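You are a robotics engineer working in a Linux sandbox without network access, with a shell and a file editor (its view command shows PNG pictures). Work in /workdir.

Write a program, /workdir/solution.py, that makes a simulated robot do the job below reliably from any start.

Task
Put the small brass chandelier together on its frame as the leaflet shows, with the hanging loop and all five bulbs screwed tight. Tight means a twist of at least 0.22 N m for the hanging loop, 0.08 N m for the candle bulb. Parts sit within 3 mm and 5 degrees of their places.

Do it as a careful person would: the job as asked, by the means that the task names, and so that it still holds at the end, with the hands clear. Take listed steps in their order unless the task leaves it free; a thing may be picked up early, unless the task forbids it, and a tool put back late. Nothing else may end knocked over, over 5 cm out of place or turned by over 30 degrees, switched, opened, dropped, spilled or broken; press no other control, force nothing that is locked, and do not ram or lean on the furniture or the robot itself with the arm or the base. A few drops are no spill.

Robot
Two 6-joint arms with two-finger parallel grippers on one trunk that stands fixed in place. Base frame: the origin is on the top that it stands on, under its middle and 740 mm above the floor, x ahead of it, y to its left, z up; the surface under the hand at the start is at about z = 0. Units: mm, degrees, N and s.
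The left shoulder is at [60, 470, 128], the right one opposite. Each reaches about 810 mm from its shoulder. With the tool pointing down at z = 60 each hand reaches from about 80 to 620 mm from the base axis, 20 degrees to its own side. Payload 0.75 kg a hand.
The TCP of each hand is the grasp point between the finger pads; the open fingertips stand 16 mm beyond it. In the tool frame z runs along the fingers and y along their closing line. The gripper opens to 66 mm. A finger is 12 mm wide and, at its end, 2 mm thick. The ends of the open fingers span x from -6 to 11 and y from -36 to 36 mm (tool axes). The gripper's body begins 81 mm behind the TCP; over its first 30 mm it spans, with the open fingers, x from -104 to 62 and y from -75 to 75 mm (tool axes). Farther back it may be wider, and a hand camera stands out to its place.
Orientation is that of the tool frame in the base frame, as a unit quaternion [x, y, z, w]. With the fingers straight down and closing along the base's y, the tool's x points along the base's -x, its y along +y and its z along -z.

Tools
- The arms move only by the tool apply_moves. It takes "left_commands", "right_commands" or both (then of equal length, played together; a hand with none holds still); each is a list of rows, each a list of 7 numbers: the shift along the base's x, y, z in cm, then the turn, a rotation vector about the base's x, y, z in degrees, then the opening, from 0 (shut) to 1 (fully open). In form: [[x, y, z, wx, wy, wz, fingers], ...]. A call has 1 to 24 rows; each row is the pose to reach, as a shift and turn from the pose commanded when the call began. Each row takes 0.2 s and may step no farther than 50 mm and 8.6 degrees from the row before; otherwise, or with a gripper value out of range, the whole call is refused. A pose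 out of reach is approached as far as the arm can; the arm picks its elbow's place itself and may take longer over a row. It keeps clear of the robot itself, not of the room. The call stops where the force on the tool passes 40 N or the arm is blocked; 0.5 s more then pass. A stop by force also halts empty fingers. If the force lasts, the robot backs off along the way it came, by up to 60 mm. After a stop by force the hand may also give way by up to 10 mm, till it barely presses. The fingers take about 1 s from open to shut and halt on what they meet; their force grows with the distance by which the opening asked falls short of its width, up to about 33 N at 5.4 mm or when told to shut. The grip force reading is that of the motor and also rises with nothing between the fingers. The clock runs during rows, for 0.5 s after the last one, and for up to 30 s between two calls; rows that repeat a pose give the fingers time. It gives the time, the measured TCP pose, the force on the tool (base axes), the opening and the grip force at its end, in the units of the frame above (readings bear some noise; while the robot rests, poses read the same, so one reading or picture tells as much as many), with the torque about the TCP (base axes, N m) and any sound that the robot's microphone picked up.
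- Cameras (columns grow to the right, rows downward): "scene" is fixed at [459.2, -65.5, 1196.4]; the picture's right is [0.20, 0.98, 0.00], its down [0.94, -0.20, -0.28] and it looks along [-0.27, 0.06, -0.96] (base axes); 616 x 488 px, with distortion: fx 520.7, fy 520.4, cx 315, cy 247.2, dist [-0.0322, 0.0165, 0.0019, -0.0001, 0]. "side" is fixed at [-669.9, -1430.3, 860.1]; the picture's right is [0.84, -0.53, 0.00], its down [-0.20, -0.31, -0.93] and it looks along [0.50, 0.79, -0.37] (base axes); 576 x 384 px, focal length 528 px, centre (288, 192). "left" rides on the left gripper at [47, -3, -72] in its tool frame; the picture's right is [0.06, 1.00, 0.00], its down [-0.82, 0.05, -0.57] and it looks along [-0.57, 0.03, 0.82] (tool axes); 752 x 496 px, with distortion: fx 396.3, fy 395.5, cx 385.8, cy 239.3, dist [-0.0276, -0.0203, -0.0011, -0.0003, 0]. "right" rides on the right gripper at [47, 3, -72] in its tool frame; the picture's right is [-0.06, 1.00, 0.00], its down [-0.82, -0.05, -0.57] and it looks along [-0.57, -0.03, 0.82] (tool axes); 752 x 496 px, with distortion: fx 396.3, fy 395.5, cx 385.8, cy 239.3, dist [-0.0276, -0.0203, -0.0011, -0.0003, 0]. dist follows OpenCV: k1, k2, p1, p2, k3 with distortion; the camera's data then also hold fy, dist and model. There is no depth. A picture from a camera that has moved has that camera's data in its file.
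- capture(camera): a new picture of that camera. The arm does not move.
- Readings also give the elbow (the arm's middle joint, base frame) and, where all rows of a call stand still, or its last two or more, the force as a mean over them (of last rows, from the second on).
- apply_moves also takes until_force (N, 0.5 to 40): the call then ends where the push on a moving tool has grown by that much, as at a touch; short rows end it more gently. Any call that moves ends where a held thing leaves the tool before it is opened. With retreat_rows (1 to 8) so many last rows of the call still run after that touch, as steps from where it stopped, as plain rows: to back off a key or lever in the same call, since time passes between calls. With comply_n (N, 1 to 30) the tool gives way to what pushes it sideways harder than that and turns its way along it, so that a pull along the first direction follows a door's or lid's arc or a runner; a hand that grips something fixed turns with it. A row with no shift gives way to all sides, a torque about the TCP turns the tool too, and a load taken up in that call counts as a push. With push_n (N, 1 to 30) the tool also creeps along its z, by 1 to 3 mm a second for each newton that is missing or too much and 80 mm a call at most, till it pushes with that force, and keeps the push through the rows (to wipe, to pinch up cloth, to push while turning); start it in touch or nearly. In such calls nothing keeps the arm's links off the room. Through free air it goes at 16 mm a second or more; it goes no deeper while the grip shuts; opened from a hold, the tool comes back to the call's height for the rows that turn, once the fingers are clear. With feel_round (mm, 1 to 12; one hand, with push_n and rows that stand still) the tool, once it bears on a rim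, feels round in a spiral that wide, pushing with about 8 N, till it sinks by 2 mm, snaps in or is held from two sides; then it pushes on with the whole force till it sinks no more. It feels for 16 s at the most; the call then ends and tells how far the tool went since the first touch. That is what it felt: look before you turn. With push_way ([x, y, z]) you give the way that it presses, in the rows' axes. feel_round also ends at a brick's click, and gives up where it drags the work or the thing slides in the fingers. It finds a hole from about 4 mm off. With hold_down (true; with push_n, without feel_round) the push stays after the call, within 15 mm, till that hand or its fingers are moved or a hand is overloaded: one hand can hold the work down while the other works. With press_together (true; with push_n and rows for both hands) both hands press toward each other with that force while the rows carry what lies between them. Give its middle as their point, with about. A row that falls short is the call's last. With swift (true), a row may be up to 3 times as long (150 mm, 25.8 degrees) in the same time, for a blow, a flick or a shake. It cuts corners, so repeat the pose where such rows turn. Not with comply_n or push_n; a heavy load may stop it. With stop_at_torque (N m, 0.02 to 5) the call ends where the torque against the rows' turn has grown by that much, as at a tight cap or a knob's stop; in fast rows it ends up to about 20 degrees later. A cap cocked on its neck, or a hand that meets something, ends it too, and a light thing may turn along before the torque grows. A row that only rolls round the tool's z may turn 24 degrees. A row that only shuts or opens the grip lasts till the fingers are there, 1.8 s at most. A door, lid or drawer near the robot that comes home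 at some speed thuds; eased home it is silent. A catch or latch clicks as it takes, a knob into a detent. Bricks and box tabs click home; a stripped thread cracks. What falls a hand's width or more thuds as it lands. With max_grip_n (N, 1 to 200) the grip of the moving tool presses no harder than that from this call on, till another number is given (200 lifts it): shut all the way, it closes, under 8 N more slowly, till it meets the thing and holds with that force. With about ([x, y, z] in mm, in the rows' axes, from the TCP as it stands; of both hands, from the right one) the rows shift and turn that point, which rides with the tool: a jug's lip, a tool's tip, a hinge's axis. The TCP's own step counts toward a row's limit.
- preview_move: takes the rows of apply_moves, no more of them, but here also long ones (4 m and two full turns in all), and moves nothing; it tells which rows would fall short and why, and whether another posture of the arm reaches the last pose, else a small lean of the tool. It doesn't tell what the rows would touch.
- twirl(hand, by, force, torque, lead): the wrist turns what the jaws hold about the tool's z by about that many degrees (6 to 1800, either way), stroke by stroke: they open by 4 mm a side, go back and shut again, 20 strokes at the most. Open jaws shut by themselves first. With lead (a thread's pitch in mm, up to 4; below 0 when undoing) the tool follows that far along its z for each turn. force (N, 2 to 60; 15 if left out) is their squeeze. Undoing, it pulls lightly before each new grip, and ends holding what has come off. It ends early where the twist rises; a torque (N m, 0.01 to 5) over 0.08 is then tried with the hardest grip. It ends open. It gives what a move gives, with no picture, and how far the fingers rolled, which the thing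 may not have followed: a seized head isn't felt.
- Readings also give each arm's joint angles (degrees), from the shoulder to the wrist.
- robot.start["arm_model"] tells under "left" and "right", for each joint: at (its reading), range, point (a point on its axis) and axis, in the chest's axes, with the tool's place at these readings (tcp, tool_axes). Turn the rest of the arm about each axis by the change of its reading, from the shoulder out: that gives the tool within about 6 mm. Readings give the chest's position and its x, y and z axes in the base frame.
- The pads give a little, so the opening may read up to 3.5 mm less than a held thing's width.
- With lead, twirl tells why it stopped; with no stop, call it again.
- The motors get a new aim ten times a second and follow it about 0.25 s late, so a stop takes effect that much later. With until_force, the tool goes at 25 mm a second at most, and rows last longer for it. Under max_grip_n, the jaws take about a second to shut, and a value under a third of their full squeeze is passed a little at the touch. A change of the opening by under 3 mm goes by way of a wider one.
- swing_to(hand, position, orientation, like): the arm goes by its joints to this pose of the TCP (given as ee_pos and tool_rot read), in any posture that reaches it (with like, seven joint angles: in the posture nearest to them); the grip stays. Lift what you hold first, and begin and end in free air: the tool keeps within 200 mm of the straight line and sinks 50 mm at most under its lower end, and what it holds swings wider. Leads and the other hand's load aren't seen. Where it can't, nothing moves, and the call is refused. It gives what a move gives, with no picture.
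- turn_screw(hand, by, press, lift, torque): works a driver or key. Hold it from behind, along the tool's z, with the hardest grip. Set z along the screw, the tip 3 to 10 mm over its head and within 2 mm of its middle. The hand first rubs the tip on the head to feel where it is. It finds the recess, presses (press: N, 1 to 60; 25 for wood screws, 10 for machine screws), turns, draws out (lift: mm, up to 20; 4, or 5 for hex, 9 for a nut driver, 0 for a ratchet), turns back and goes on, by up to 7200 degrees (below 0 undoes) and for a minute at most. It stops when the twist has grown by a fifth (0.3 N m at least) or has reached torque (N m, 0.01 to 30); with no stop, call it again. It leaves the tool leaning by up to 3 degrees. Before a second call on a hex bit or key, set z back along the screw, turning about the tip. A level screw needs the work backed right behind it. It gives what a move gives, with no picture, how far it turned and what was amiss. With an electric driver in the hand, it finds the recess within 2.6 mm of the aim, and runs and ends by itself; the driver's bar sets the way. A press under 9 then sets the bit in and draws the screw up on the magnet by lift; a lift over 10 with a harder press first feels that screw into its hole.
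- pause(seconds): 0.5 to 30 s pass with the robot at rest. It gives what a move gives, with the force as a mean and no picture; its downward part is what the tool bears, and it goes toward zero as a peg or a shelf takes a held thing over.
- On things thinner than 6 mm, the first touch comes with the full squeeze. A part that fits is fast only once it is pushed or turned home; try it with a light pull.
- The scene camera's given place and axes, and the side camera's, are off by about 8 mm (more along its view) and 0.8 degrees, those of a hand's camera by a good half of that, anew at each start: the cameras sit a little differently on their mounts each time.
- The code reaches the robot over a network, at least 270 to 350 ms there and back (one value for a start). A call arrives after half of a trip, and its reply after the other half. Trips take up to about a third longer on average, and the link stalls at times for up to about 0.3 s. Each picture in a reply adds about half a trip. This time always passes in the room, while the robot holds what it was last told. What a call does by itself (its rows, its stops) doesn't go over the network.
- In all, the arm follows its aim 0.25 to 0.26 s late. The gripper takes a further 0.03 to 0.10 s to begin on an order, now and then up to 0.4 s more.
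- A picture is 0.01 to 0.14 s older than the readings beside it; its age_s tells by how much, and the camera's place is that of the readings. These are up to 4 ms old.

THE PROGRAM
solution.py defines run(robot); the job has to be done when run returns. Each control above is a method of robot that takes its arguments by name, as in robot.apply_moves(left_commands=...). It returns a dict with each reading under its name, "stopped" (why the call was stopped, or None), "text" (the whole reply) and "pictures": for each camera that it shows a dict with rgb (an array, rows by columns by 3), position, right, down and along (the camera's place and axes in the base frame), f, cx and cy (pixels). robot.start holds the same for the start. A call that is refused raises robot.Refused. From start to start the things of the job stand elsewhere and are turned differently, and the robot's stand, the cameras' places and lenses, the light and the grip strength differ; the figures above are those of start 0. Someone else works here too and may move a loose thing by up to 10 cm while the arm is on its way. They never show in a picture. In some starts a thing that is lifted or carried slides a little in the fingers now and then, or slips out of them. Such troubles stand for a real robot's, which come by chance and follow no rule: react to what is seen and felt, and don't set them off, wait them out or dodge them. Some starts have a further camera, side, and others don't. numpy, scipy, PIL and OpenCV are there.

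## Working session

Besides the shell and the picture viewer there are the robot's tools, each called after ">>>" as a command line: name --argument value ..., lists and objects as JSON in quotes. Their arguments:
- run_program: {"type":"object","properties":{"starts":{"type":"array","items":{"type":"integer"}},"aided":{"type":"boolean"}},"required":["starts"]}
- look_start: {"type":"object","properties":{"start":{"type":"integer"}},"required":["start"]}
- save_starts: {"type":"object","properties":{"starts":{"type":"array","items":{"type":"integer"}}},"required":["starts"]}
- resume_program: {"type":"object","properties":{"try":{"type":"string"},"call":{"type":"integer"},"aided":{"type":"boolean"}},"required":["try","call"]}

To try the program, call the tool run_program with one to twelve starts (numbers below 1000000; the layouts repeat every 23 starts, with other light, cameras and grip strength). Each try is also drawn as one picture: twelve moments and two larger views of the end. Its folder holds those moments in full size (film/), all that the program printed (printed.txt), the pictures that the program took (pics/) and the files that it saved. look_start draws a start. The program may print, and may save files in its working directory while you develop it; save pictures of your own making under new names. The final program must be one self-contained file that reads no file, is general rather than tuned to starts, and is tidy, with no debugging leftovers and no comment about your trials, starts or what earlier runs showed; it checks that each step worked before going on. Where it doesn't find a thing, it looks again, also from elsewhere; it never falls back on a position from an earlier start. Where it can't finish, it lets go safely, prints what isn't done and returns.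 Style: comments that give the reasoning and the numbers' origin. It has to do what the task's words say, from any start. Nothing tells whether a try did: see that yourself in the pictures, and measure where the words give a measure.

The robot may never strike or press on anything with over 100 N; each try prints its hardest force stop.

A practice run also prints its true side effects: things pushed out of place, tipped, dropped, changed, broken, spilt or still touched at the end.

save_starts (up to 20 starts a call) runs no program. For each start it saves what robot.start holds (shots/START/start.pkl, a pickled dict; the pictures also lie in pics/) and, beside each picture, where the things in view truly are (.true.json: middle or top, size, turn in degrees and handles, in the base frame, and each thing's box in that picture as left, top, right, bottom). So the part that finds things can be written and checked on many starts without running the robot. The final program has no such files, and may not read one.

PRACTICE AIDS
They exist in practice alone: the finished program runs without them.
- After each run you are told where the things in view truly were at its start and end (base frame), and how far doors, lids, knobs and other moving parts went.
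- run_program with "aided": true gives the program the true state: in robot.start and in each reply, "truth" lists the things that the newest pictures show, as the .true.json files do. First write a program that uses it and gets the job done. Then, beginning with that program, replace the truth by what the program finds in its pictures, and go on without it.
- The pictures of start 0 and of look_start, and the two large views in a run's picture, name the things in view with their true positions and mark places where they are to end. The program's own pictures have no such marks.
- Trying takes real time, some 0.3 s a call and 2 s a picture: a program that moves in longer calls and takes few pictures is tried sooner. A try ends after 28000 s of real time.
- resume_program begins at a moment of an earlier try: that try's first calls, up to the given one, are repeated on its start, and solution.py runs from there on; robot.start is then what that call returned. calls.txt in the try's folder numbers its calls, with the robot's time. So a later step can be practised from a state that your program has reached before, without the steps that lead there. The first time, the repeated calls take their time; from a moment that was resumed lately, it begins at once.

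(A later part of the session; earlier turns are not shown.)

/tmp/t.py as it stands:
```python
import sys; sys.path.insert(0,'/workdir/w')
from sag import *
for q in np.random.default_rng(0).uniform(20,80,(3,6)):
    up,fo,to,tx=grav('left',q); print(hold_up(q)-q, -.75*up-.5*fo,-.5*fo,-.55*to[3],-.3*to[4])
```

```bash
cd /workdir; cat src/60_plan.py src/70_site.py
```

```text
# ---------------------------------------------------------------- planning
# The arm is a set of balls (x, y, z, radius), the room a cloud of points on all surfaces.

def row(start, end, count, radius):
    return np.c_[np.linspace(start, end, count), np.full(count, radius)]


# One finger (y outward from its pad) tapers from 10 x 2 mm at its end to 60 x 22 mm at its root.
FINGER_BALLS = np.vstack([row([x0, y, z], [x1, y, z], n, r) for z, x0, x1, y, n, r in (
    (14, -1, 6, 1.5, 3, 2), (8, -3, 7, 2.5, 3, 3), (0, -5, 7, 4, 3, 4), (-10, -9, 9, 6, 3, 5.5),
    (-22, -13, 10, 9, 3, 7.5), (-36, -17, 13, 12, 3, 10), (-52, -22, 17, 15, 3, 12), (-68, -14, 10, 15, 2, 13))])
BODY_BALLS = np.vstack([
    row([-18, -62, -94], [-18, 62, -94], 6, 21), row([14, -62, -94], [14, 62, -94], 6, 21),  # the fingers' rail
    row([-90, -15, -116], [-90, 15, -116], 2, 27), row([-62, -15, -122], [-62, 15, -122], 2, 27),  # bracket
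    row([-5, 0, -125], [0, 0, -200], 4, 38), [[50, 0, -80, 15], [36, 0, -95, 15]]])  # motors, camera
FOREARM_BALLS = row([0, 0, -300], [0, 0, -35], 8, 38)
UPPER_ARM_BALLS = row([-60, 0, -230], [-45, 0, 0], 7, 38)
# The robot's own fixed parts: the foot of an arm, and the mast, which leans away from the work.
ARM_FOOT = Lathe([(0, 0), (105, 0), (105, 8), (70, 10), (70, 80), (55, 85), (55, 165), (0, 165)])
MAST = Lathe([(0, 0), (54, 0), (54, 50), (42, 55), (35, 120), (10, 200), (10, 600), (0, 600)])


def reachable(q):
    return ((q > JOINT_LOW) & (q < JOINT_HIGH)).all(-1)


def arm_balls(arm, q, width):
    """Middles and radii of the balls of hand, forearm and upper arm, at joint angles q (n, 6)."""
    T = links(arm.hand, q, arm.error)
    finger = FINGER_BALLS + [0, width / 2, 0, 0]
    hand = np.vstack([finger, finger * [1, -1, 1, 1], BODY_BALLS])
    return [(put(U, balls[:, :3]), balls[:, 3]) for U, balls in ((T[5], hand), (T[2], FOREARM_BALLS),
                                                                 (T[1], UPPER_ARM_BALLS))]


class Room:
    """What an arm has to keep clear of. floor: the height below which anything may be."""

    def __init__(self, arm, other, clouds, floor=0.0):
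        self.arm, self.floor = arm, floor
        shell = unit(grid(*[(-1, 0, 1)] * 3))
        for middles, radii in arm_balls(other, other.q[None], other.width):
            clouds = [*clouds, (middles[0, :, None] + (radii[:, None, None] + 15) * shell).reshape(-1, 3)]
        feet = [ARM_FOOT.skin[::4] + SHOULDER[hand] * [1, 1, 0] for hand in HANDS]
        self.tree = cKDTree(np.vstack([*clouds, *feet, MAST.skin[::3]]), compact_nodes=False)

    def gap(self, middles, radii, limit):
        """Least gap between the room and each set of balls, up to limit."""
        gaps = np.minimum(middles[..., 2] - radii - self.floor, limit).min(1)
        for k in (radii < 14, radii >= 14):
            if k.any():
                far = self.tree.query(middles[:, k], distance_upper_bound=limit + radii[k].max())[0]
                gaps = np.minimum(gaps, (far - radii[k]).min(1))
        return gaps

    def clearance(self, q, width, load=None, limit=25):
        """Least gap at each of the joint angles q (n, 6), -99 out of reach. load: points that ride with the tool."""
        gaps = np.full(len(q), -99.0)
        ok = reachable(q)
        if ok.any():
            hand, forearm, upper = arm_balls(self.arm, q[ok], width)
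            found = [self.gap(*hand, limit), self.gap(*forearm, limit)]
            # The hand against its own upper arm, and its bracket against its own forearm. The arm
            # knows itself well, so a fifth of the usual gap will do.
            for some, other, spare in ((slice(0, None, 3), upper, 0), (slice(-10, -6), forearm, 22)):
                apart = np.linalg.norm(hand[0][:, some, None] - other[0][:, None], axis=-1)
                found.append(5 * ((apart - hand[1][some, None] - other[1]).min((1, 2)) + spare))
            if load is not None:
                points = put(forward(self.arm.hand, q[ok], self.arm.error), load)
                found.append(self.gap(points, np.full(len(load), 2.0), limit))
            gaps[ok] = np.min(found, 0)
        return gaps

    def route(self, goal, width, load, rng, margin=20):
        """A joint path from where the arm is to the joint angles goal, by the shortest free chain of
        waypoints that are strewn above both ends and toward the shoulder."""
        arm = self.arm
        ends = np.array([np.clip(arm.q, JOINT_LOW + 0.1, JOINT_HIGH - 0.1), goal])
        end_gaps = self.clearance(ends, width, load, margin + 2)
        end_places = forward(arm.hand, ends, arm.error)

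        def free(a, b, margin):
            q = np.linspace(a, b, int(abs(b - a).max() / 1.5) + 2)
            places = forward(arm.hand, q, arm.error)[:, None, :3, 3]
            # Near its ends the path may be as tight as the ends are.
            need = (end_gaps - 2 + 0.2 * np.linalg.norm(places - end_places[:, :3, 3], axis=2)).min(1)
            return (self.clearance(q, width, load, margin) >= np.minimum(need, margin)).all()

        if free(*ends, margin):
            return [goal]
        for count, wide, margin in ((60, 1, margin), (150, 2, margin), (250, 2, margin / 2)):
            T = end_places[rng.integers(2, size=count)]
            steps = rng.normal(size=(count, 6)) * rng.random((count, 1)) * [60, 60, 0, 4, 4, 30] * wide
            steps[:, :2] += (SHOULDER[arm.hand] - T[:, :3, 3])[:, :2] * 0.6 * rng.random((count, 1)) ** 2
            steps[:, 2] = rng.uniform(0, 260, count)
            q = arm.joints_for(np.array([moved(U, step) for U, step in zip(T, steps)]))
            q = np.clip(q, JOINT_LOW + 1, JOINT_HIGH - 1)
            nodes = np.vstack([ends, q[self.clearance(q, width, load, margin) >= min(margin, end_gaps.min())]])
            cost = np.linalg.norm((nodes[:, None] - nodes) * [2, 2, 2, 1, 1, 0.5], axis=2) + 10
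            tried = set()
            for _ in range(4 * count):
                before = dijkstra(cost, indices=1, return_predecessors=True)[1]
                if before[0] < 0:
                    break
                chain = [0]
                while chain[-1] != 1:
                    chain.append(before[chain[-1]])
                for i, j in zip(chain, chain[1:]):
                    if (i, j) not in tried and not free(nodes[i], nodes[j], margin):
                        cost[i, j] = cost[j, i] = 0
                        break
                    tried.add((i, j))
                else:
                    return list(nodes[chain[1:]])
        raise Trouble(f"the {arm.hand} arm finds no free way")


def hand_pose(yaw, pitch):
    """The tool pointing down, then tipped forward by pitch toward the compass direction yaw.
    Its camera is then behind and under it."""
    return spin(2, yaw) @ spin(1, 180 - np.asarray(pitch))


# ------------------------------------------------------------ the workplace

class Thing:
    def __init__(self, kind, T):
        self.kind, self.shape, self.T = kind, SHAPES[kind], T
        self.in_hand = None


class Site:
    """What is known of the workplace, and the ways of looking at it and moving about in it."""

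    def __init__(self, robot):
        self.robot = robot
        self.rng = np.random.default_rng(0)
        self.left, self.right = self.arms = [Arm(robot, hand) for hand in HANDS]
        self.frame = self.first_frame = None
        self.frame_fixed = False
        self.sightings = []
        self.things = []
        self.unseen = np.zeros((0, 3))
        self.floor = 110.0  # till the table has been looked over: the tallest part on it and a little

    # -- moving

    def room(self, arm, without=()):
        clouds = [put(thing.T, thing.shape.skin) for thing in self.things
                  if thing is not arm.held and thing not in without]
        other = self.right if arm is self.left else self.left
        return Room(arm, other, [put(self.frame, FRAME.skin), self.unseen, *clouds], self.floor)

    def load(self, arm):
        return None if arm.held is None else put(arm.held.in_hand, arm.held.shape.skin[::12])

    def margin(self, arm):
        """The gap kept in free moves; wide while the arm's errors are little known."""
        return 20 if sum(picture.arm is arm for picture, _, _ in self.sightings) > 2 else 35

    def travel(self, arm, q):
        """Takes the arm through free air to the joint angles q."""
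        for _ in range(3):
            stopped = arm.follow(self.room(arm).route(q, arm.width, self.load(arm), self.rng, self.margin(arm)))
            if stopped and stopped != "out of reach":
                raise Trouble(f"the {arm.hand} arm was stopped: {stopped}")
            if np.linalg.norm(arm.tool[:3, 3] - forward(arm.hand, q, arm.error)[:3, 3]) < 12:
                return
        raise Trouble(f"the {arm.hand} arm does not get where it should")

    # -- finding the frame, and the arms' errors by it

    def find_frame(self, picture):
        """Tries the frame at every place within the arms' reach; it looks the same every 72 degrees."""
        best = (0.0, None)
        tile = poses(grid(span(48, 4), span(48, 4), [0], [0], [0], [0]))
        for x, y, yaw in grid([200, 300, 400, 500], span(100, 100), span(32, 8)):
            T = pose([x, y, 0], [0, 0, yaw])
            score = match(picture, FRAME, T, tile @ T, 1.2)[0]
            best = max(best, (score.max(), tile[score.argmax()] @ T), key=lambda pair: pair[0])
        if best[1] is None:
            return None
        fit = Fit([picture], FRAME, best[1], best[1], [10, 10, 0.1, 0.1, 0.1, 5], (4, 3, 3, 2))
        return fit.T if fit.share > 0.4 else None

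    def find_leaflet(self, pictures):
        """Tries the leaflet all over the table, turned more or less to the robot."""
        shape, found = SHAPES["leaflet"], []
        tile = poses(grid(span(100, 10), span(100, 10), [0], [0], [0], [0]))
        for x, y, yaw in grid([350, 550], span(400, 200), span(50, 2.5) - 90):
            T = pose([x, y, 0], [0, 0, yaw])
            score = sum(match(picture, shape, T, tile @ T, 3.5)[0] for picture in pictures)
            found.append((score.max(), tile[score.argmax()] @ T))
        fits = [Fit(pictures, shape, T, T, [20, 20, 0.1, 0.1, 0.1, 4], (8, 6, 4))
                for _, T in sorted(found, key=lambda pair: -pair[0])[:1]]
        print(np.sort([f[0] for f in found])[::-1][:40:8], fits[0].share)
        return fits[0].T

    def blockers(self, but=None):
        for arm in self.arms:
            if arm.held:
                arm.held.T = arm.tool @ arm.held.in_hand
        return [(thing.shape, thing.T) for thing in self.things if thing is not but]

    def sight_frame(self, picture):
        """Measures the frame in a hand's picture and learns the arm's errors from that."""
        arm, T = picture.arm, self.frame
        known = sum(other.arm is arm for other, _, _ in self.sightings)
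        others = self.blockers()
        if known < 5:
            # The camera may still be turned by some degrees from where it is thought to be.
            doubt = 7 if known == 0 else 4
            steps = grid([0], [0], span(12, 12), span(doubt, 0.6), span(doubt, 0.6), span(doubt, 2.3))
            tries = picture.T @ poses(steps) @ inv(picture.T) @ T
            T = tries[match(picture, FRAME, T, tries, 2.5, others)[0].argmax()]
        reaches = (10, 8, 6, 5, 4, 3, 3) if known < 5 else (6, 4, 3, 3)
        fit = Fit([picture], FRAME, T, picture.T, [15, 15, 15, 5, 5, 5], reaches, others, guess=self.frame)
        if fit.hits < 120 or fit.share < 0.6:
            return False
        self.sightings.append((picture.bare(), inv(picture.T) @ fit.T, np.linalg.cholesky(fit.sureness).T))
        self.calibrate(arm)
        picture.T = arm.camera(picture, arm.error)
        return True

    def calibrate(self, arm):
        """The errors of the arm, and at first the frame's place, that best explain all sightings of the frame."""
        arms = [arm] if self.frame_fixed else self.arms

        def frame(x):
            return self.frame if self.frame_fixed else moved(self.first_frame, np.r_[x[-3:-1], 0, 0, 0, x[-1]])

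        def misfit(x):
            errors = dict(zip(arms, x[:-3].reshape(-1, len(NO_ERROR))))
            out = [x / np.r_[np.tile(ERROR_SPREAD, len(arms)), 15, 15, 2]]
            for picture, seen, weight in self.sightings:
                if picture.arm in errors:
                    off = weight @ between(np.eye(4), inv(picture.arm.camera(picture, errors[picture.arm])) @ frame(x) @ inv(seen))
                    out.append(off / (1 + off @ off / 25) ** 0.25)  # a wrong sighting must not spoil the rest
            return np.concatenate(out)

        x = np.r_[np.concatenate([one.error for one in arms]), between(self.first_frame, self.frame)[[0, 1, 5]]]
        x = least_squares(misfit, x, method="lm", max_nfev=8 * len(x)).x
        self.frame = frame(x)
        for one, error in zip(arms, x[:-3].reshape(-1, len(NO_ERROR))):
            one.error = error

    # -- looking

    def look(self, arm):
        picture = arm.picture()
        picture.sighted = self.sight_frame(picture)
        return picture

    def outlooks(self, arm, points, count=1500):
        """Free poses of the arm: their joint angles, the camera's place, and which points it sees from there."""
        rng = self.rng
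        T = hand_pose(rng.uniform(-180, 180, count), rng.uniform(-35, 35, count)) @ spin(0, rng.uniform(-20, 20, count))
        lens = arm.lens(arm.error)
        aim = points[rng.integers(len(points), size=count)] + rng.normal(size=(count, 3)) * [40, 40, 0]
        T[:, :3, 3] = aim - (T @ lens)[:, :3, 2] * rng.uniform(170, 450, (count, 1)) - (T @ lens)[:, :3, 3]
        q = arm.joints_for(T)
        keep = (self.room(arm).clearance(q, arm.width, self.load(arm), 45) > self.margin(arm)) & (abs(T[:, 0, 3] - 330) < 230)
        cameras = T[keep] @ lens
        view = arm.view
        seen = sample(view.free, view.project(put(view.T @ inv(cameras), points))) > 0.9
        return q[keep], cameras[:, :3, 3], seen

    def learn_arm(self, arm, count=5):
        """Looks at the frame from postures that differ as much as they can."""
        points = put(self.frame, FRAME.skin[::200])
        q, _, seen = self.outlooks(arm, points, 4000)
        q = q[seen.mean(1) > min(0.7, np.quantile(seen.mean(1), 0.8))]
        used, pictures = [arm.q], []
        for _ in range(2 * count):
            apart = np.linalg.norm((q[:, None] - used) * [1.5, 1.5, 1.5, 1, 1, 0.5], axis=2)
            used.append(q[(apart.min(1) - 0.4 * apart[:, -1]).argmax()])
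            self.travel(arm, used[-1])
            pictures.append(self.look(arm))
            if sum(picture.sighted for picture in pictures) == count:
                return pictures
        raise Trouble(f"the {arm.hand} camera does not see the frame")
```

```bash
cd /workdir; cat w/xlib.py w/mk.py w/dev.py w/fake.py w/t.py w/show.py w/kept.py
```

```text
import pickle
np.set_printoptions(precision=1,suppress=True,linewidth=220)
NAMES={'brass column':'column','brass crown':'crown','candle sleeve':'sleeve','candle bulb':'bulb','hanging loop':'loop','leaflet':'leaflet','bulb holder':'holder'}
PAD=np.array([1,0,6.])
GRASP={'column':(28,45),'crown':(18,52),'sleeve':(40,24),'bulb':(46,35),'loop':(34,7)}
LOG=[]
def run(robot):
    try: xrun(robot)
    finally: pickle.dump(LOG,open('log.pkl','wb'))
class Spy:
    """counts calls, keeps the newest truth"""
    def __init__(s,robot): s.r=robot; s.start=robot.start; s.Refused=robot.Refused; s.n=0; s.log=LOG; s.truth=robot.start.get('truth')
    def __getattr__(s,name):
        def f(**kw):
            s.n+=1; r=getattr(s.r,name)(**kw)
            s.log.append(dict(n=s.n,name=name,kw=kw,r={k:v for k,v in r.items() if k!='pictures'}))
            if r.get('truth'): s.truth=r['truth']
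            if r.get('stopped'): print('  STOP',s.n,r['stopped'])
            for l in r['text'].split('\n'):
                if not l.startswith(('time','left_','right_','chest','left joints','right joints','stops so far')) and name!='capture': print('  TEXT',s.n,l[:300])
            return r
        return f
def true_things(T):
    return [Thing(NAMES[t['name']],pose([*t['centre'][:2],t['foot_top_z'][0]],[0,0,t['yaw']])) for t in T]
def setup(robot,T,fx=300):
    s=Site(Spy(robot)); s.frame=s.first_frame=pose([fx,10,0]); s.frame_fixed=True; s.things=true_things(T); s.floor=0
    return s
def calib(s):
    s.floor=110
    for a in s.arms: s.sight_frame(a.view)
    for a in s.arms: park(s,a)
    for a in s.arms:
        P=s.learn_arm(a,6); print(a.hand,[p.sighted for p in P],a.error.round(2).tolist()); park(s,a)
    s.floor=0
def park(s,a):
    sg=1 if a.hand=='left' else -1
    s.travel(a,a.joints_for(pose([200,sg*330,330])@hand_pose(-sg*45,25)))
def dump(s,name):
    pickle.dump(dict(err=[a.error for a in s.arms],things=[(t.kind,t.T,t.in_hand) for t in s.things],n=s.robot.n),open(name+'.pkl','wb')); print('MARK',name,s.robot.n)
def tilt(T): return np.degrees(np.r_[T[0,2],T[1,2]])
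def tr(s,thing):
    c=put(thing.T,np.array([[0,0,thing.shape.middle[2]]]))[0]; L=[t for t in s.robot.truth or [] if NAMES.get(t['name'])==thing.kind]
    if L:
        t=min(L,key=lambda t:np.linalg.norm(t['centre']-c)); print('   est',c,tilt(thing.T),'truth',t['centre'],t['tilt'],t['yaw'],t['foot_top_z'])
def xpick(s,a,thing,pitch,force=200,height=None,yaws=None,width=None,again=True):
    h,w=GRASP[thing.kind]; h=height or h; w=width or w; op=min(66,w+24); room=s.room(a,[thing]); best=[]
    for yaw in (np.arange(-180,180,10) if yaws is None else yaws):
        G=pose(thing.T[:3,3]+[0,0,h])@hand_pose(yaw,pitch)@pose(-PAD); pre=pose([0,0,15])@G@pose([0,0,-55]); up=pose([0,0,50])@G
        q=a.joints_for(np.array([G,pre,up])); c=room.clearance(q,op).min(); best.append((min(c,8)-.03*abs((yaw-heading(a,G)+180)%360-180),c,yaw,G,pre,up))
    _,c,yaw,G,pre,up=max(best,key=lambda b:b[0]); print('pick',thing.kind,'yaw',yaw,'gap',c)
    s.travel(a,a.joints_for(pre)); a.grip(op); p=keep(s,a,'pre_'+thing.kind)
    def gone():
        L=[t for t in s.robot.truth or [] if NAMES.get(t['name'])==thing.kind]
        if L:
            t=min(L,key=lambda t:np.linalg.norm(t['centre'][:2]-thing.T[:2,3]))
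            if 8<np.linalg.norm(t['centre'][:2]-thing.T[:2,3])<120: print('moved',s.robot.n); thing.T=true_things([t])[0].T; return True
    if gone(): return xpick(s,a,thing,pitch,force,height,yaws,width)
    f=Fit([p],thing.shape,thing.T,thing.T,[3,3,.3,.2,.2,5],(12,8,6,4,3,3),s.blockers(thing)); print(' refit',between(thing.T,f.T),f.seen,f.share)
    G=pose(f.T[:3,3]-thing.T[:3,3])@G; thing.T=f.T
    a.follow(a.straight(G),speed=15); a.settle(G,1.0,PAD); print(' at',between(G,a.tool))
    keep(s,a,'at_'+thing.kind)
    if gone(): a.follow(a.straight(pre),speed=15); return xpick(s,a,thing,pitch,force,height,yaws,width)
    a.grip(0,force); a.take(s.robot.pause(seconds=.5)); print(' width',a.width,a.reply[a.hand+'_grasp_force'],a.force)
    assert a.width>2 or type(s.robot.r).__name__=='Fake'
    thing.in_hand=inv(a.tool)@thing.T; a.held=thing
    a.follow(a.straight(pose([0,0,50])@a.tool),speed=15); a.take(s.robot.pause(seconds=1)); print(' lifted',a.width,a.force)
    inhand(s,a)
def inhand(s,a,p=None):
    p=keep(s,a,'in_'+a.held.kind,p); t=a.held; tool=p.T@inv(a.lens(a.error)); T0=tool@t.in_hand; pv=tool@pose(PAD)
    st=grid(span(3,1.5),span(1.5,1.5),span(4,2),span(4,4),span(12,3),[0]); tries=pv@poses(st)@inv(pv)@T0
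    sc=match(p,t.shape,T0,tries,2.5)[0]; T=tries[sc.argmax()]
    f=Fit([p],t.shape,T,pv,[3,1.5,3,1,6,3],(10,8,6,4,3,3),guess=T0)
    print(' inhand',s.robot.n,between(np.eye(4),inv(pv)@f.T@inv(T0)@pv),f.seen,round(f.share,2),'sd',np.sqrt(np.diag(inv(f.sureness))))
    t.in_hand=inv(tool)@f.T; t.T=f.T; print('   grasp point',put(t.in_hand,np.array([[0,0,GRASP[t.kind][0]]]))[0],'axis',t.in_hand[:3,2]*57.3); tr(s,t)
def over(a,T,yaw):
    """tool pose that puts the held thing upright at T with the hand heading yaw"""
    H=inv(a.held.in_hand); k=H[:3,2]-H[:3,0]*.3
    return pose(T[:3,3])@spin(2,yaw-np.degrees(np.arctan2(k[1],k[0])))@H
def heading(a,T): d=T[:3,3]-SHOULDER[a.hand]; return np.degrees(np.arctan2(d[1],d[0]))
def foot(a): return a.tool@a.held.in_hand
def say(a,T,tag=''):
    F=foot(a); print('  ',tag,a.robot.n,'foot',F[:3,3]-T[:3,3],'tilt',tilt(F),'F',a.force,'M',(a.moment*100).round(0),'w',a.width,'aim-q',(a.aim-hold_up(a.q)).round(1)[1:3])
def hover(s,a,T,yaw=None,up=12):
    yaw=heading(a,T) if yaw is None else yaw
    s.travel(a,a.joints_for(over(a,pose([0,0,up+15])@T,yaw))); p=s.look(a); print(' sighted',p.sighted); inhand(s,a,p)
    G=over(a,pose([0,0,up])@T,yaw); a.follow(a.straight(G),speed=10); a.settle(G,.6,a.held.in_hand[:3,3]); say(a,T,'hover'); return yaw
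def watch(s,b,T,dist=170,yaw=None):
    """the other hand looks at T from the side"""
    yaw=heading(b,T) if yaw is None else yaw; room=s.room(b)
    for d in (dist,dist+40,dist+80,dist+140):
      for pitch in (30,20,10):
        H=hand_pose(yaw,pitch); C=H@b.lens(b.error); way=unit(C[:3,2]-.3*C[:3,1]); G=pose(T[:3,3]-d*way-C[:3,3])@H
        if room.clearance(b.joints_for(G)[None],66)[0]>20: s.travel(b,b.joints_for(G)); return
    print('no watch pose')
def lower(s,a,T,yaw,zs,lag=9,speed=8):
    """absolute aims, no belief clipping"""
    lead=np.clip(a.aim-hold_up(a.q),-PLAY,PLAY); q=a.q
    for z in zs:
        q2=a.joints_for(over(a,pose([0,0,z])@T,yaw)); lead=lead+(PLAY*np.sign(q2-q)-lead)*np.clip(abs(q2-q)/.2-.3,0,1); q=q2
        a.glide([hold_up(q)+lead],speed=speed); say(a,T,f'z{z}')
        if foot(a)[2,3]-T[2,3]-z>lag: return False
    return True
def relax(a): a.glide([hold_up(a.q)],speed=15)
def leave(s,a,T):
    t=a.held; a.grip(min(66,a.width+20)); t.T=T; a.held=None; a.follow(a.straight(pose([0,0,25])@a.tool@pose([0,0,-50])),speed=15); a.grip(66); a.picture(); tr(s,t)
def resume(robot,fx=300):
    sp=Spy(robot); P={h:robot.capture(camera=h)['pictures'][h] for h in HANDS}; sp.start=dict(robot.pause(seconds=.5),pictures=P)
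    s=Site(sp); s.frame=s.first_frame=pose([fx,10,0]); s.frame_fixed=True; s.floor=0; sp.n=STATE['n']+3
    for k,T,H in STATE['things']: t=Thing(k,np.array(T)); t.in_hand=None if H is None else np.array(H); s.things.append(t)
    for i,a in enumerate(s.arms):
        a.error=np.array(STATE['err'][i]); a.view=a.develop(P[a.hand])
        if 'aim' in STATE:
            a.aim=np.array(STATE['aim'][i]); a.opening=STATE['opening'][i]; a.held=None if STATE['held'][i] is None else s.things[STATE['held'][i]]
    s.margin=lambda a:20
    s.sight_frame=lambda p:True
    return s
def dump(s,name):
    pickle.dump(dict(err=[a.error.tolist() for a in s.arms],things=[(t.kind,t.T.tolist(),None if t.in_hand is None else t.in_hand.tolist()) for t in s.things],n=s.robot.n,
      aim=[a.aim.tolist() for a in s.arms],opening=[a.opening for a in s.arms],held=[s.things.index(a.held) if a.held else None for a in s.arms]),open(name+'.pkl','wb')); print('MARK',name,s.robot.n)
def keep(s,a,tag,p=None):
    p=p or a.picture(); KEPT.append(dict(tag=tag,hand=a.hand,t=a.reply['time'],n=s.robot.n,T=p.T,given=p.given,tool=a.tool,width=a.width)); pickle.dump(KEPT,open('kept.pkl','wb')); return p
KEPT=[]
def feel(s,a,T,n=6,r=4):
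    a.send([a.aim]*2,push_n=n,feel_round=r,push_way=[0,0,-1]); say(a,T,'feel'); a.aim=a.q.copy()
def turn(s,a,T,angle,press,step=8,**opt):
    """turn about the vertical through T, from where the tool is, foot centred on the axis"""
    H=a.tool; c=T[:3,3]*[1,1,0]; n=int(abs(angle)/step)+1; lead=np.clip(a.aim-hold_up(a.q),-PLAY,PLAY); q=a.q; aims=[]
    off=(c-foot(a)[:3,3])*[1,1,0] if a.held else 0*c
    for k in range(1,n+1):
        q2=a.joints_for(pose(c-[0,0,press])@spin(2,angle*k/n)@pose(off-c)@H); assert reachable(q2),q2
        lead=lead+(PLAY*np.sign(q2-q)-lead)*np.clip(abs(q2-q)/.2-.3,0,1); q=q2; aims.append(hold_up(q)+lead)
    st=a.send(aims+[aims[-1]],**opt)
    if st: a.aim=a.q.copy()
    print('   turned',between(H,a.tool)[3:],'rows',n); return st
def truth_of(s,kind,near):
    L=[t for t in s.robot.truth or [] if NAMES.get(t['name'])==kind]
    if L: t=min(L,key=lambda t:np.linalg.norm(t['centre']-near)); print('   truth',{k:v for k,v in t.items() if k not in('box','name')})
import sys,glob,json,pickle,numpy as np
sys.path.insert(0,'/workdir/w')
src=''.join(open(f).read() for f in sorted(glob.glob('/workdir/src/[0-8]*.py')))
T={}
for f in glob.glob(f'/workdir/shots/{int(sys.argv[2])%23}/pics/*.true.json'):
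    for x in json.load(open(f))['things']: x.pop('box',0); T[(x['name'],tuple(x['centre']))]=x
S=json.loads(json.dumps(pickle.load(open(sys.argv[3],'rb')),default=lambda a:a.tolist())) if len(sys.argv)>3 else None
open('/workdir/solution.py','w').write(src+open('/workdir/w/xlib.py').read()+f'TRUTH={list(T.values())!r}\nSTATE={S!r}\n'+open(sys.argv[1]).read())
if S: print('resume at',S['n'])
import pickle,sys,json,glob,os,time; sys.path.insert(0,'/workdir/w')
from mont import mont
for _f in sorted(glob.glob('/workdir/src/[0-8]*.py')): exec(compile(open(_f).read(),_f,'exec'))
np.set_printoptions(precision=2,suppress=True,linewidth=220)
def shot(f):
    d=json.load(open(f+'.json')); d['rgb']=cv2.imread(f+'.png')[...,::-1].copy(); return d
def draw(pic,rgb,items,s=1,gamma=.7,others=()):
    im=(255*(rgb[...,::-1]/255)**gamma).astype(np.uint8); im[pic.free<.5]=(im[pic.free<.5]*[1,.8,.8]+[50,0,0]).clip(0,255)
    im=cv2.resize(im,None,fx=s,fy=s,interpolation=cv2.INTER_CUBIC)
    for shape,T in items:
        X,t=pic.outline(shape,T,others,4)
        if not len(X): continue
        u,n=pic.crossing(X,t); k=(abs(u-300).max(1)<500); u=u[k]; n=n[k]
        if not len(u): continue
        d,st=pic.edges(u,n,3)
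        for p,dd,ss in zip(u,d,st): cv2.circle(im,tuple(np.round(((p+.5)*s-.5)*16).astype(int)),14,(0,255,0) if abs(dd)<1.2 and ss>3 else (0,0,255),-1,cv2.LINE_AA,4)
    return im
def truth(start):
    T={}
    for f in glob.glob(f'/workdir/shots/{start%23}/pics/*.true.json'):
        for x in json.load(open(f))['things']: T[(x['name'],tuple(x['centre']))]=x
    return list(T.values())
NAMES={'brass column':'column','brass crown':'crown','candle sleeve':'sleeve','candle bulb':'bulb','hanging loop':'loop'}
# kinematic stand-in for the robot, to catch plain bugs offline
from dev import *
class Fake:
    class Refused(Exception): pass
    def __init__(s,start):
        s.start=pickle.load(open(f'/workdir/shots/{start}/start.pkl','rb')); s.r={k:v for k,v in s.start.items() if k!='pictures'}
        s.T={h:read_pose(h,s.r) for h in HANDS}; s.mount={h:inv(s.T[h])@camera_pose(s.start['pictures'][h]) for h in HANDS}; s.n=0; s.rows=0; s.q={h:inverse(h,s.T[h]) for h in HANDS}; s.r['text']='time'
    def apply_moves(s,**kw):
        s.n+=1; s.r=dict(s.r)
        for h in HANDS:
            if h+'_commands' in kw:
                rows=np.array(kw[h+'_commands']); assert 1<=len(rows)<=24; s.rows+=len(rows)
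                P=[s.T[h]]+[moved(s.T[h],r[:6]*[10,10,10,1,1,1]) for r in rows]
                for a,b in zip(P,P[1:]):
                    d=between(a,b); assert np.linalg.norm(d[:3])<50 and np.linalg.norm(d[3:])<8.6,d
                for U in P: a=inverse(h,U); s.q[h]=np.clip(s.q[h],a-PLAY*1.1,a+PLAY*1.1)
                s.T[h]=P[-1]; T=forward(h,s.q[h]); q=s.q[h]*([-1,1,1,-1,1,-1] if h=='left' else 1)
                s.r[h+'_ee_pos']=T[:3,3]; s.r[h+'_tool_rot']=Rotation.from_matrix(T[:3,:3]).as_quat(); s.r[h+'_joint angles']=np.insert(q,2,0); s.r[h+'_grip_width']=rows[-1,6]*66
        return s.r
    def pause(s,seconds): return s.r
    def capture(s,camera):
        p=dict(s.start['pictures'][camera])
        if camera in HANDS:
            C=forward(camera,s.q[camera])@s.mount[camera]; p.update(position=C[:3,3],right=C[:3,0],down=C[:3,1],along=C[:3,2])
        return dict(pictures={camera:p},text='')
from fake import *
import importlib.util
sp=importlib.util.spec_from_file_location('sol','/workdir/solution.py'); m=importlib.util.module_from_spec(sp); sp.loader.exec_module(m)
def look(s,arm):
    p=arm.picture(); p.sighted=True; return p
m.Site.look=look; m.Site.margin=lambda s,a:20
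class F0:
    def __init__(s,p,shape,T,*a,guess=None,**k): s.T=T if guess is None else guess; s.seen=s.hits=s.share=0; s.sureness=np.eye(6)
m.Fit=F0
r=Fake(int(sys.argv[1])); r.r['text']='time'; os.chdir('/tmp'); o=r.capture; r.capture=lambda camera:dict(o(camera),text='')
t0=time.time(); m.run(r); print(r.n,r.rows,time.time()-t0)
from kept import *
P=kept(sys.argv[1]); print([(i,p.tag,p.file[-13:]) for i,p in enumerate(P)])
idx=[int(i) for i in sys.argv[2].split(',')] if len(sys.argv)>2 else range(len(P))
mont([cv2.rotate((255*(P[i].rgb[:400,100:650,::-1]/255)**.7).astype(np.uint8),cv2.ROTATE_180) for i in idx],'w/a.png',3 if len(idx)<10 else 4,1 if len(idx)<10 else .7,[f'{i} {P[i].tag}' for i in idx])
from dev import *
def kept(run):
    K=pickle.load(open(f'runs/{run}/kept.pkl','rb')); out=[]
    for k in K:
        fs=sorted(glob.glob(f'runs/{run}/pics/*_{k["hand"]}*.png'),key=lambda f:(lambda d:np.linalg.norm(d['position']-k['given'][:3,3])+100*np.linalg.norm(d['along']-k['given'][:3,2]) if 'given' in k else np.linalg.norm(d['position']-k['T'][:3,3])+100*np.linalg.norm(d['along']-k['T'][:3,2]))(json.load(open(f[:-4]+'.json'))))
        d=shot(fs[0][:-4]); p=Picture(d); p.T=k['T']; p.rgb=d['rgb']; p.tag=k['tag']; p.tool=k['tool']; p.file=fs[0]
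        for side in(-1,1): p.blank(put(k['tool'],(FINGER+[0,k['width']/2,0])*[1,side,1]),4)
        out.append(p)
    return out
def crop(p,c,half,s,items=(),up=True):
    im=draw(p,p.rgb,items,s); u=(p.project(np.array([c],float))[0]+.5)*s; v=(p.project(np.array([c+UP]))[0]+.5)*s-u
    a=np.degrees(np.arctan2(v[0],-v[1])) if up else 0; M=cv2.getRotationMatrix2D(tuple(map(float,u)),a,1); M[:,2]+=np.array(half)*s-u
    return cv2.warpAffine(im,M,(int(2*half[0]*s),int(2*half[1]*s)))
if __name__=='__main__':
    P=kept('014_start14'); C=dict(column=[410,265,40],crown=[419,324,11],loop=[311,449,27],sleeve=[233,350,28],bulb=[339,-273,52],stem=[300,10,190],socket=[254,-131,135])
    mont([crop(p,np.array(C[p.tag],float),(130,150),1) for p in P],'w/a.png',6,1,[p.file[-14:] for p in P])
```

```bash
cd /workdir; cat w/x5.py w/x6.py w/x7.py w/x8.py; cat w/mont.py; ls runs shots; ls shots/14 shots/14/pics; cat shots/14/pics/000_scene.true.json | head -c 2500
```

```text
def views(s,a,c,tag,n,dist,pitches=(-25,0,25,50,65)):
    room=s.room(a); done=0; lens=a.lens(a.error)
    for k in range(400):
        H=hand_pose(s.rng.uniform(-180,180),pitches[done%len(pitches)]+s.rng.normal()*(2+k/20)); C=H@lens; way=unit(C[:3,2]-.15*C[:3,1]); G=pose(c-(dist+k/8)*way-C[:3,3])@H
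        q=a.joints_for(G)
        if room.clearance(q[None],66)[0]>15 and G[0,3]<560:
            s.travel(a,q); a.take(s.robot.pause(seconds=.5)); keep(s,a,tag); done+=1
            if done==n: return
def xrun(robot):
    s=resume(robot); L,R=s.arms; get=lambda k:[t for t in s.things if t.kind==k]
    for k,a,i in (('column',L,0),('crown',L,0),('loop',L,0),('sleeve',L,3),('bulb',R,3)):
        t=get(k)[i]; print(k,t.T[:3,3]); views(s,a,t.T[:3,3]+t.shape.middle,k,6,115,(-35,-20,0,20,35,45))
    views(s,L,np.array([300,10,190.]),'stem',3,110,(-20,20,50))
    park(s,L)
    views(s,R,(s.frame@SOCKETS[4])[:3,3]+[0,0,135],'socket',3,110,(-30,0,45))
def feel(s,a,T,n=6,r=4):
    a.send([a.aim]*2,push_n=n,feel_round=r,push_way=[0,0,-1]); say(a,T,'feel'); a.aim=hold_up(a.q)
def xrun(robot):
    s=resume(robot)
    L,R=s.arms; get=lambda k:[t for t in s.things if t.kind==k]
    stem=s.frame@pose([0,0,STEM_TOP])
    t=get('crown')[0]; xpick(s,L,t,35); yaw=hover(s,L,stem); keep(s,R,'w'); dump(s,'crownhover')
    ok=lower(s,L,stem,yaw,[6,2,-2,-6,-10,-14]); keep(s,R,'w')
    if not ok: feel(s,L,stem); keep(s,R,'w')
    if foot(L)[2,3]>198: return
    lower(s,L,stem,yaw,[-28,-34,-38,-42],lag=6); relax(L)
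    if foot(L)[2,3]>175: return
    leave(s,L,s.frame@pose([0,0,168])); keep(s,R,'w'); dump(s,'crownon')
    t=get('loop')[0]; y0=np.degrees(np.arctan2(t.T[1,0],t.T[0,0]))
    xpick(s,L,t,20,height=46,yaws=[y0,y0+180],width=20); yaw=hover(s,L,stem,heading(L,stem)+40); keep(s,R,'w'); dump(s,'loophover')
    lower(s,L,stem,yaw,[6,2,-2,-5,-8,-11,-14,-17],lag=7); keep(s,R,'w');  keep(s,L,'w'); dump(s,'loopdown')
def xrun(robot):
    s=resume(robot)
    L,R=s.arms; get=lambda k:[t for t in s.things if t.kind==k]
    sock=s.frame@SOCKETS[4]@pose([0,0,SOCKET_TOP]); t=get('bulb')[0]
    xpick(s,R,t,0,force=15); yaw=hover(s,R,sock); tt=lambda:(keep(s,R,'w'),truth_of(s,'bulb',sock[:3,3]))
    lower(s,R,sock,yaw,[4,0,-3,-6,-9,-12,-15,-18,-21],lag=7); tt()
    for k in range(4):
        turn(s,R,sock,-30,5,8,stop_at_torque=.1); say(R,sock,'turn'); tt()
    for k in range(6):
        r=s.robot.twirl(hand='right',by=240,force=10,torque=.12); R.take(r); say(R,sock,'twirl'); tt()
def xrun(robot):
    s=resume(robot)
    L,R=s.arms; get=lambda k:[t for t in s.things if t.kind==k]
    sock=s.frame@SOCKETS[4]@pose([0,0,SOCKET_TOP]); t=get('bulb')[0]; t.T=sock@pose([0,0,138-SOCKET_TOP]); tt=lambda:(keep(s,R,'w'),truth_of(s,'bulb',sock[:3,3]))
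    R.opening=.8
    for force in (5,9,15,22,200):
        G=pose(t.T[:3,3]+[0,0,46])@hand_pose(70,0)@pose(-PAD); R.follow(R.straight(G)); R.settle(G,1); R.grip(0,force); R.take(s.robot.pause(seconds=.5)); print('grip',force,R.reply['right_grasp_force'],R.width,R.moment)
        q0=R.q[5]
        for k in range(10):
            R.send([R.aim+[0,0,0,0,0,1.5 if k<8 else 6]]*2); print('   ',(R.aim-hold_up(R.q))[5].round(2),(R.q[5]-q0).round(2),R.moment[2],R.width,end=' |')
        print(); tt(); relax(R); R.grip(52)
import sys, cv2, numpy as np
def mont(files, out, cols=3, scale=1.0, labels=None):
    ims=[cv2.imread(f) if isinstance(f,str) else f for f in files]
    ims=[cv2.resize(i,None,fx=scale,fy=scale,interpolation=cv2.INTER_AREA if scale<1 else cv2.INTER_CUBIC) for i in ims]
    h=max(i.shape[0] for i in ims); w=max(i.shape[1] for i in ims)
    rows=(len(ims)+cols-1)//cols
    M=np.zeros((rows*h,cols*w,3),np.uint8)
    for k,i in enumerate(ims):
        r,c=divmod(k,cols)
        M[r*h:r*h+i.shape[0],c*w:c*w+i.shape[1]]=i
        t=labels[k] if labels else (files[k][-28:] if isinstance(files[k],str) else str(k))
        cv2.putText(M,t,(c*w+3,r*h+14),0,0.45,(0,255,255),1)
    cv2.imwrite(out,M)
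if __name__=='__main__':
    mont(sys.argv[4:],sys.argv[1],int(sys.argv[2]),float(sys.argv[3]))
runs:
003_start0
004_start19
005_start0
006_start16
007_start14
007_start9
009_start14
010_start14
011_start14
012_start14
013_start14
014_start14
015_start14
016_start14
017_start14
018_start14
019_start14
020_start14
021_start14

shots:
0
1
10
1000
1003
11
12
13
14
15
16
17
18
19
2
20
21
22
23
3
32
4
42
5
500019
55
6
65
7
777777
8
9
shots/14:
pics
start.pkl

shots/14/pics:
000_left.json
000_left.png
000_left.true.json
000_right.json
000_right.png
000_right.true.json
000_scene.json
000_scene.png
000_scene.true.json
000_side.json
000_side.png
000_side.true.json
{"time_s": 0.0, "things": [{"name": "brass column", "centre": [410.0, 265.0, 41.0], "size": [47.0, 47.0, 82.0], "yaw": -107.0, "tilt": 0, "foot_top_z": [0.0, 82.0], "box": [359, 389, 380, 411]}, {"name": "brass crown", "centre": [377.0, 369.0, 12.0], "size": [54.0, 54.0, 24.0], "yaw": -84.0, "tilt": 0, "foot_top_z": [0.0, 24.0], "box": [406, 397, 430, 422]}, {"name": "candle sleeve", "centre": [89.0, 329.0, 29.0], "size": [24.0, 24.0, 57.0], "yaw": -114.0, "tilt": 0, "foot_top_z": [0.0, 57.0], "box": [454, 279, 473, 291]}, {"name": "candle sleeve", "centre": [58.0, 274.0, 29.0], "size": [24.0, 24.0, 57.0], "yaw": -95.0, "tilt": 0, "foot_top_z": [0.0, 57.0], "box": [440, 255, 457, 268]}, {"name": "candle sleeve", "centre": [210.0, 189.0, 29.0], "size": [24.0, 24.0, 57.0], "yaw": -130.0, "tilt": 0, "foot_top_z": [0.0, 57.0], "box": [375, 296, 389, 307]}, {"name": "candle sleeve", "centre": [233.0, 350.0, 29.0], "size": [24.0, 24.0, 57.0], "yaw": -104.0, "tilt": 0, "foot_top_z": [0.0, 57.0]}, {"name": "candle sleeve", "centre": [271.0, 223.0, 29.0], "size": [24.0, 24.0, 57.0], "yaw": -122.0, "tilt": 0, "foot_top_z": [0.0,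 57.0]}, {"name": "hanging loop", "centre": [311.0, 449.0, 27.0], "size": [40.0, 27.0, 54.0], "yaw": -124.0, "tilt": 0, "foot_top_z": [0.0, 54.0], "box": [456, 394, 472, 411]}, {"name": "candle bulb", "centre": [295.0, -214.0, 52.0], "size": [34.0, 34.0, 88.0], "yaw": -117.0, "tilt": 0, "foot_top_z": [8.0, 96.0], "box": [196, 243, 207, 253]}, {"name": "candle bulb", "centre": [265.0, -273.0, 52.0], "size": [34.0, 34.0, 88.0], "yaw": -117.0, "tilt": 0, "foot_top_z": [8.0, 96.0], "box": [182, 212, 198, 228]}, {"name": "candle bulb", "centre": [235.0, -332.0, 52.0], "size": [34.0, 34.0, 88.0], "yaw": -117.0, "tilt": 0, "foot_top_z": [8.0, 96.0], "box": [166, 188, 182, 205]}, {"name": "candle bulb", "centre": [339.0, -273.0, 52.0], "size": [34.0, 34.0, 88.0], "yaw": -117.0, "tilt": 0, "foot_top_z": [8.0, 96.0], "box": [163, 241, 181, 256]}, {"name": "candle bulb", "centre": [309.0, -332.0, 52.0], "size": [34.0, 34.0, 88.0], "yaw": -117.0, "tilt": 0, "foot_top_z": [8.0, 96.0], "box": [148, 216, 166, 232]}, {"name": "bulb holder", "centre": [295.0, -288.0, 11.0], "size": [180.0, 115.0, 22.0], "yaw": -117.0, "tilt": 0, "foot_top_z": [0.0, 22.0], "box": [139, 186, 213, 278]}, {"name": "leaflet", "centre": [547.0, -206.0, 133.0], "size": [420.0, 193.0, 265.0], "yaw": -87.0, "tilt": 0, "foot_top_z": [0.0, 265.0], "box": [-3, 266, 257, 439]}]}
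```

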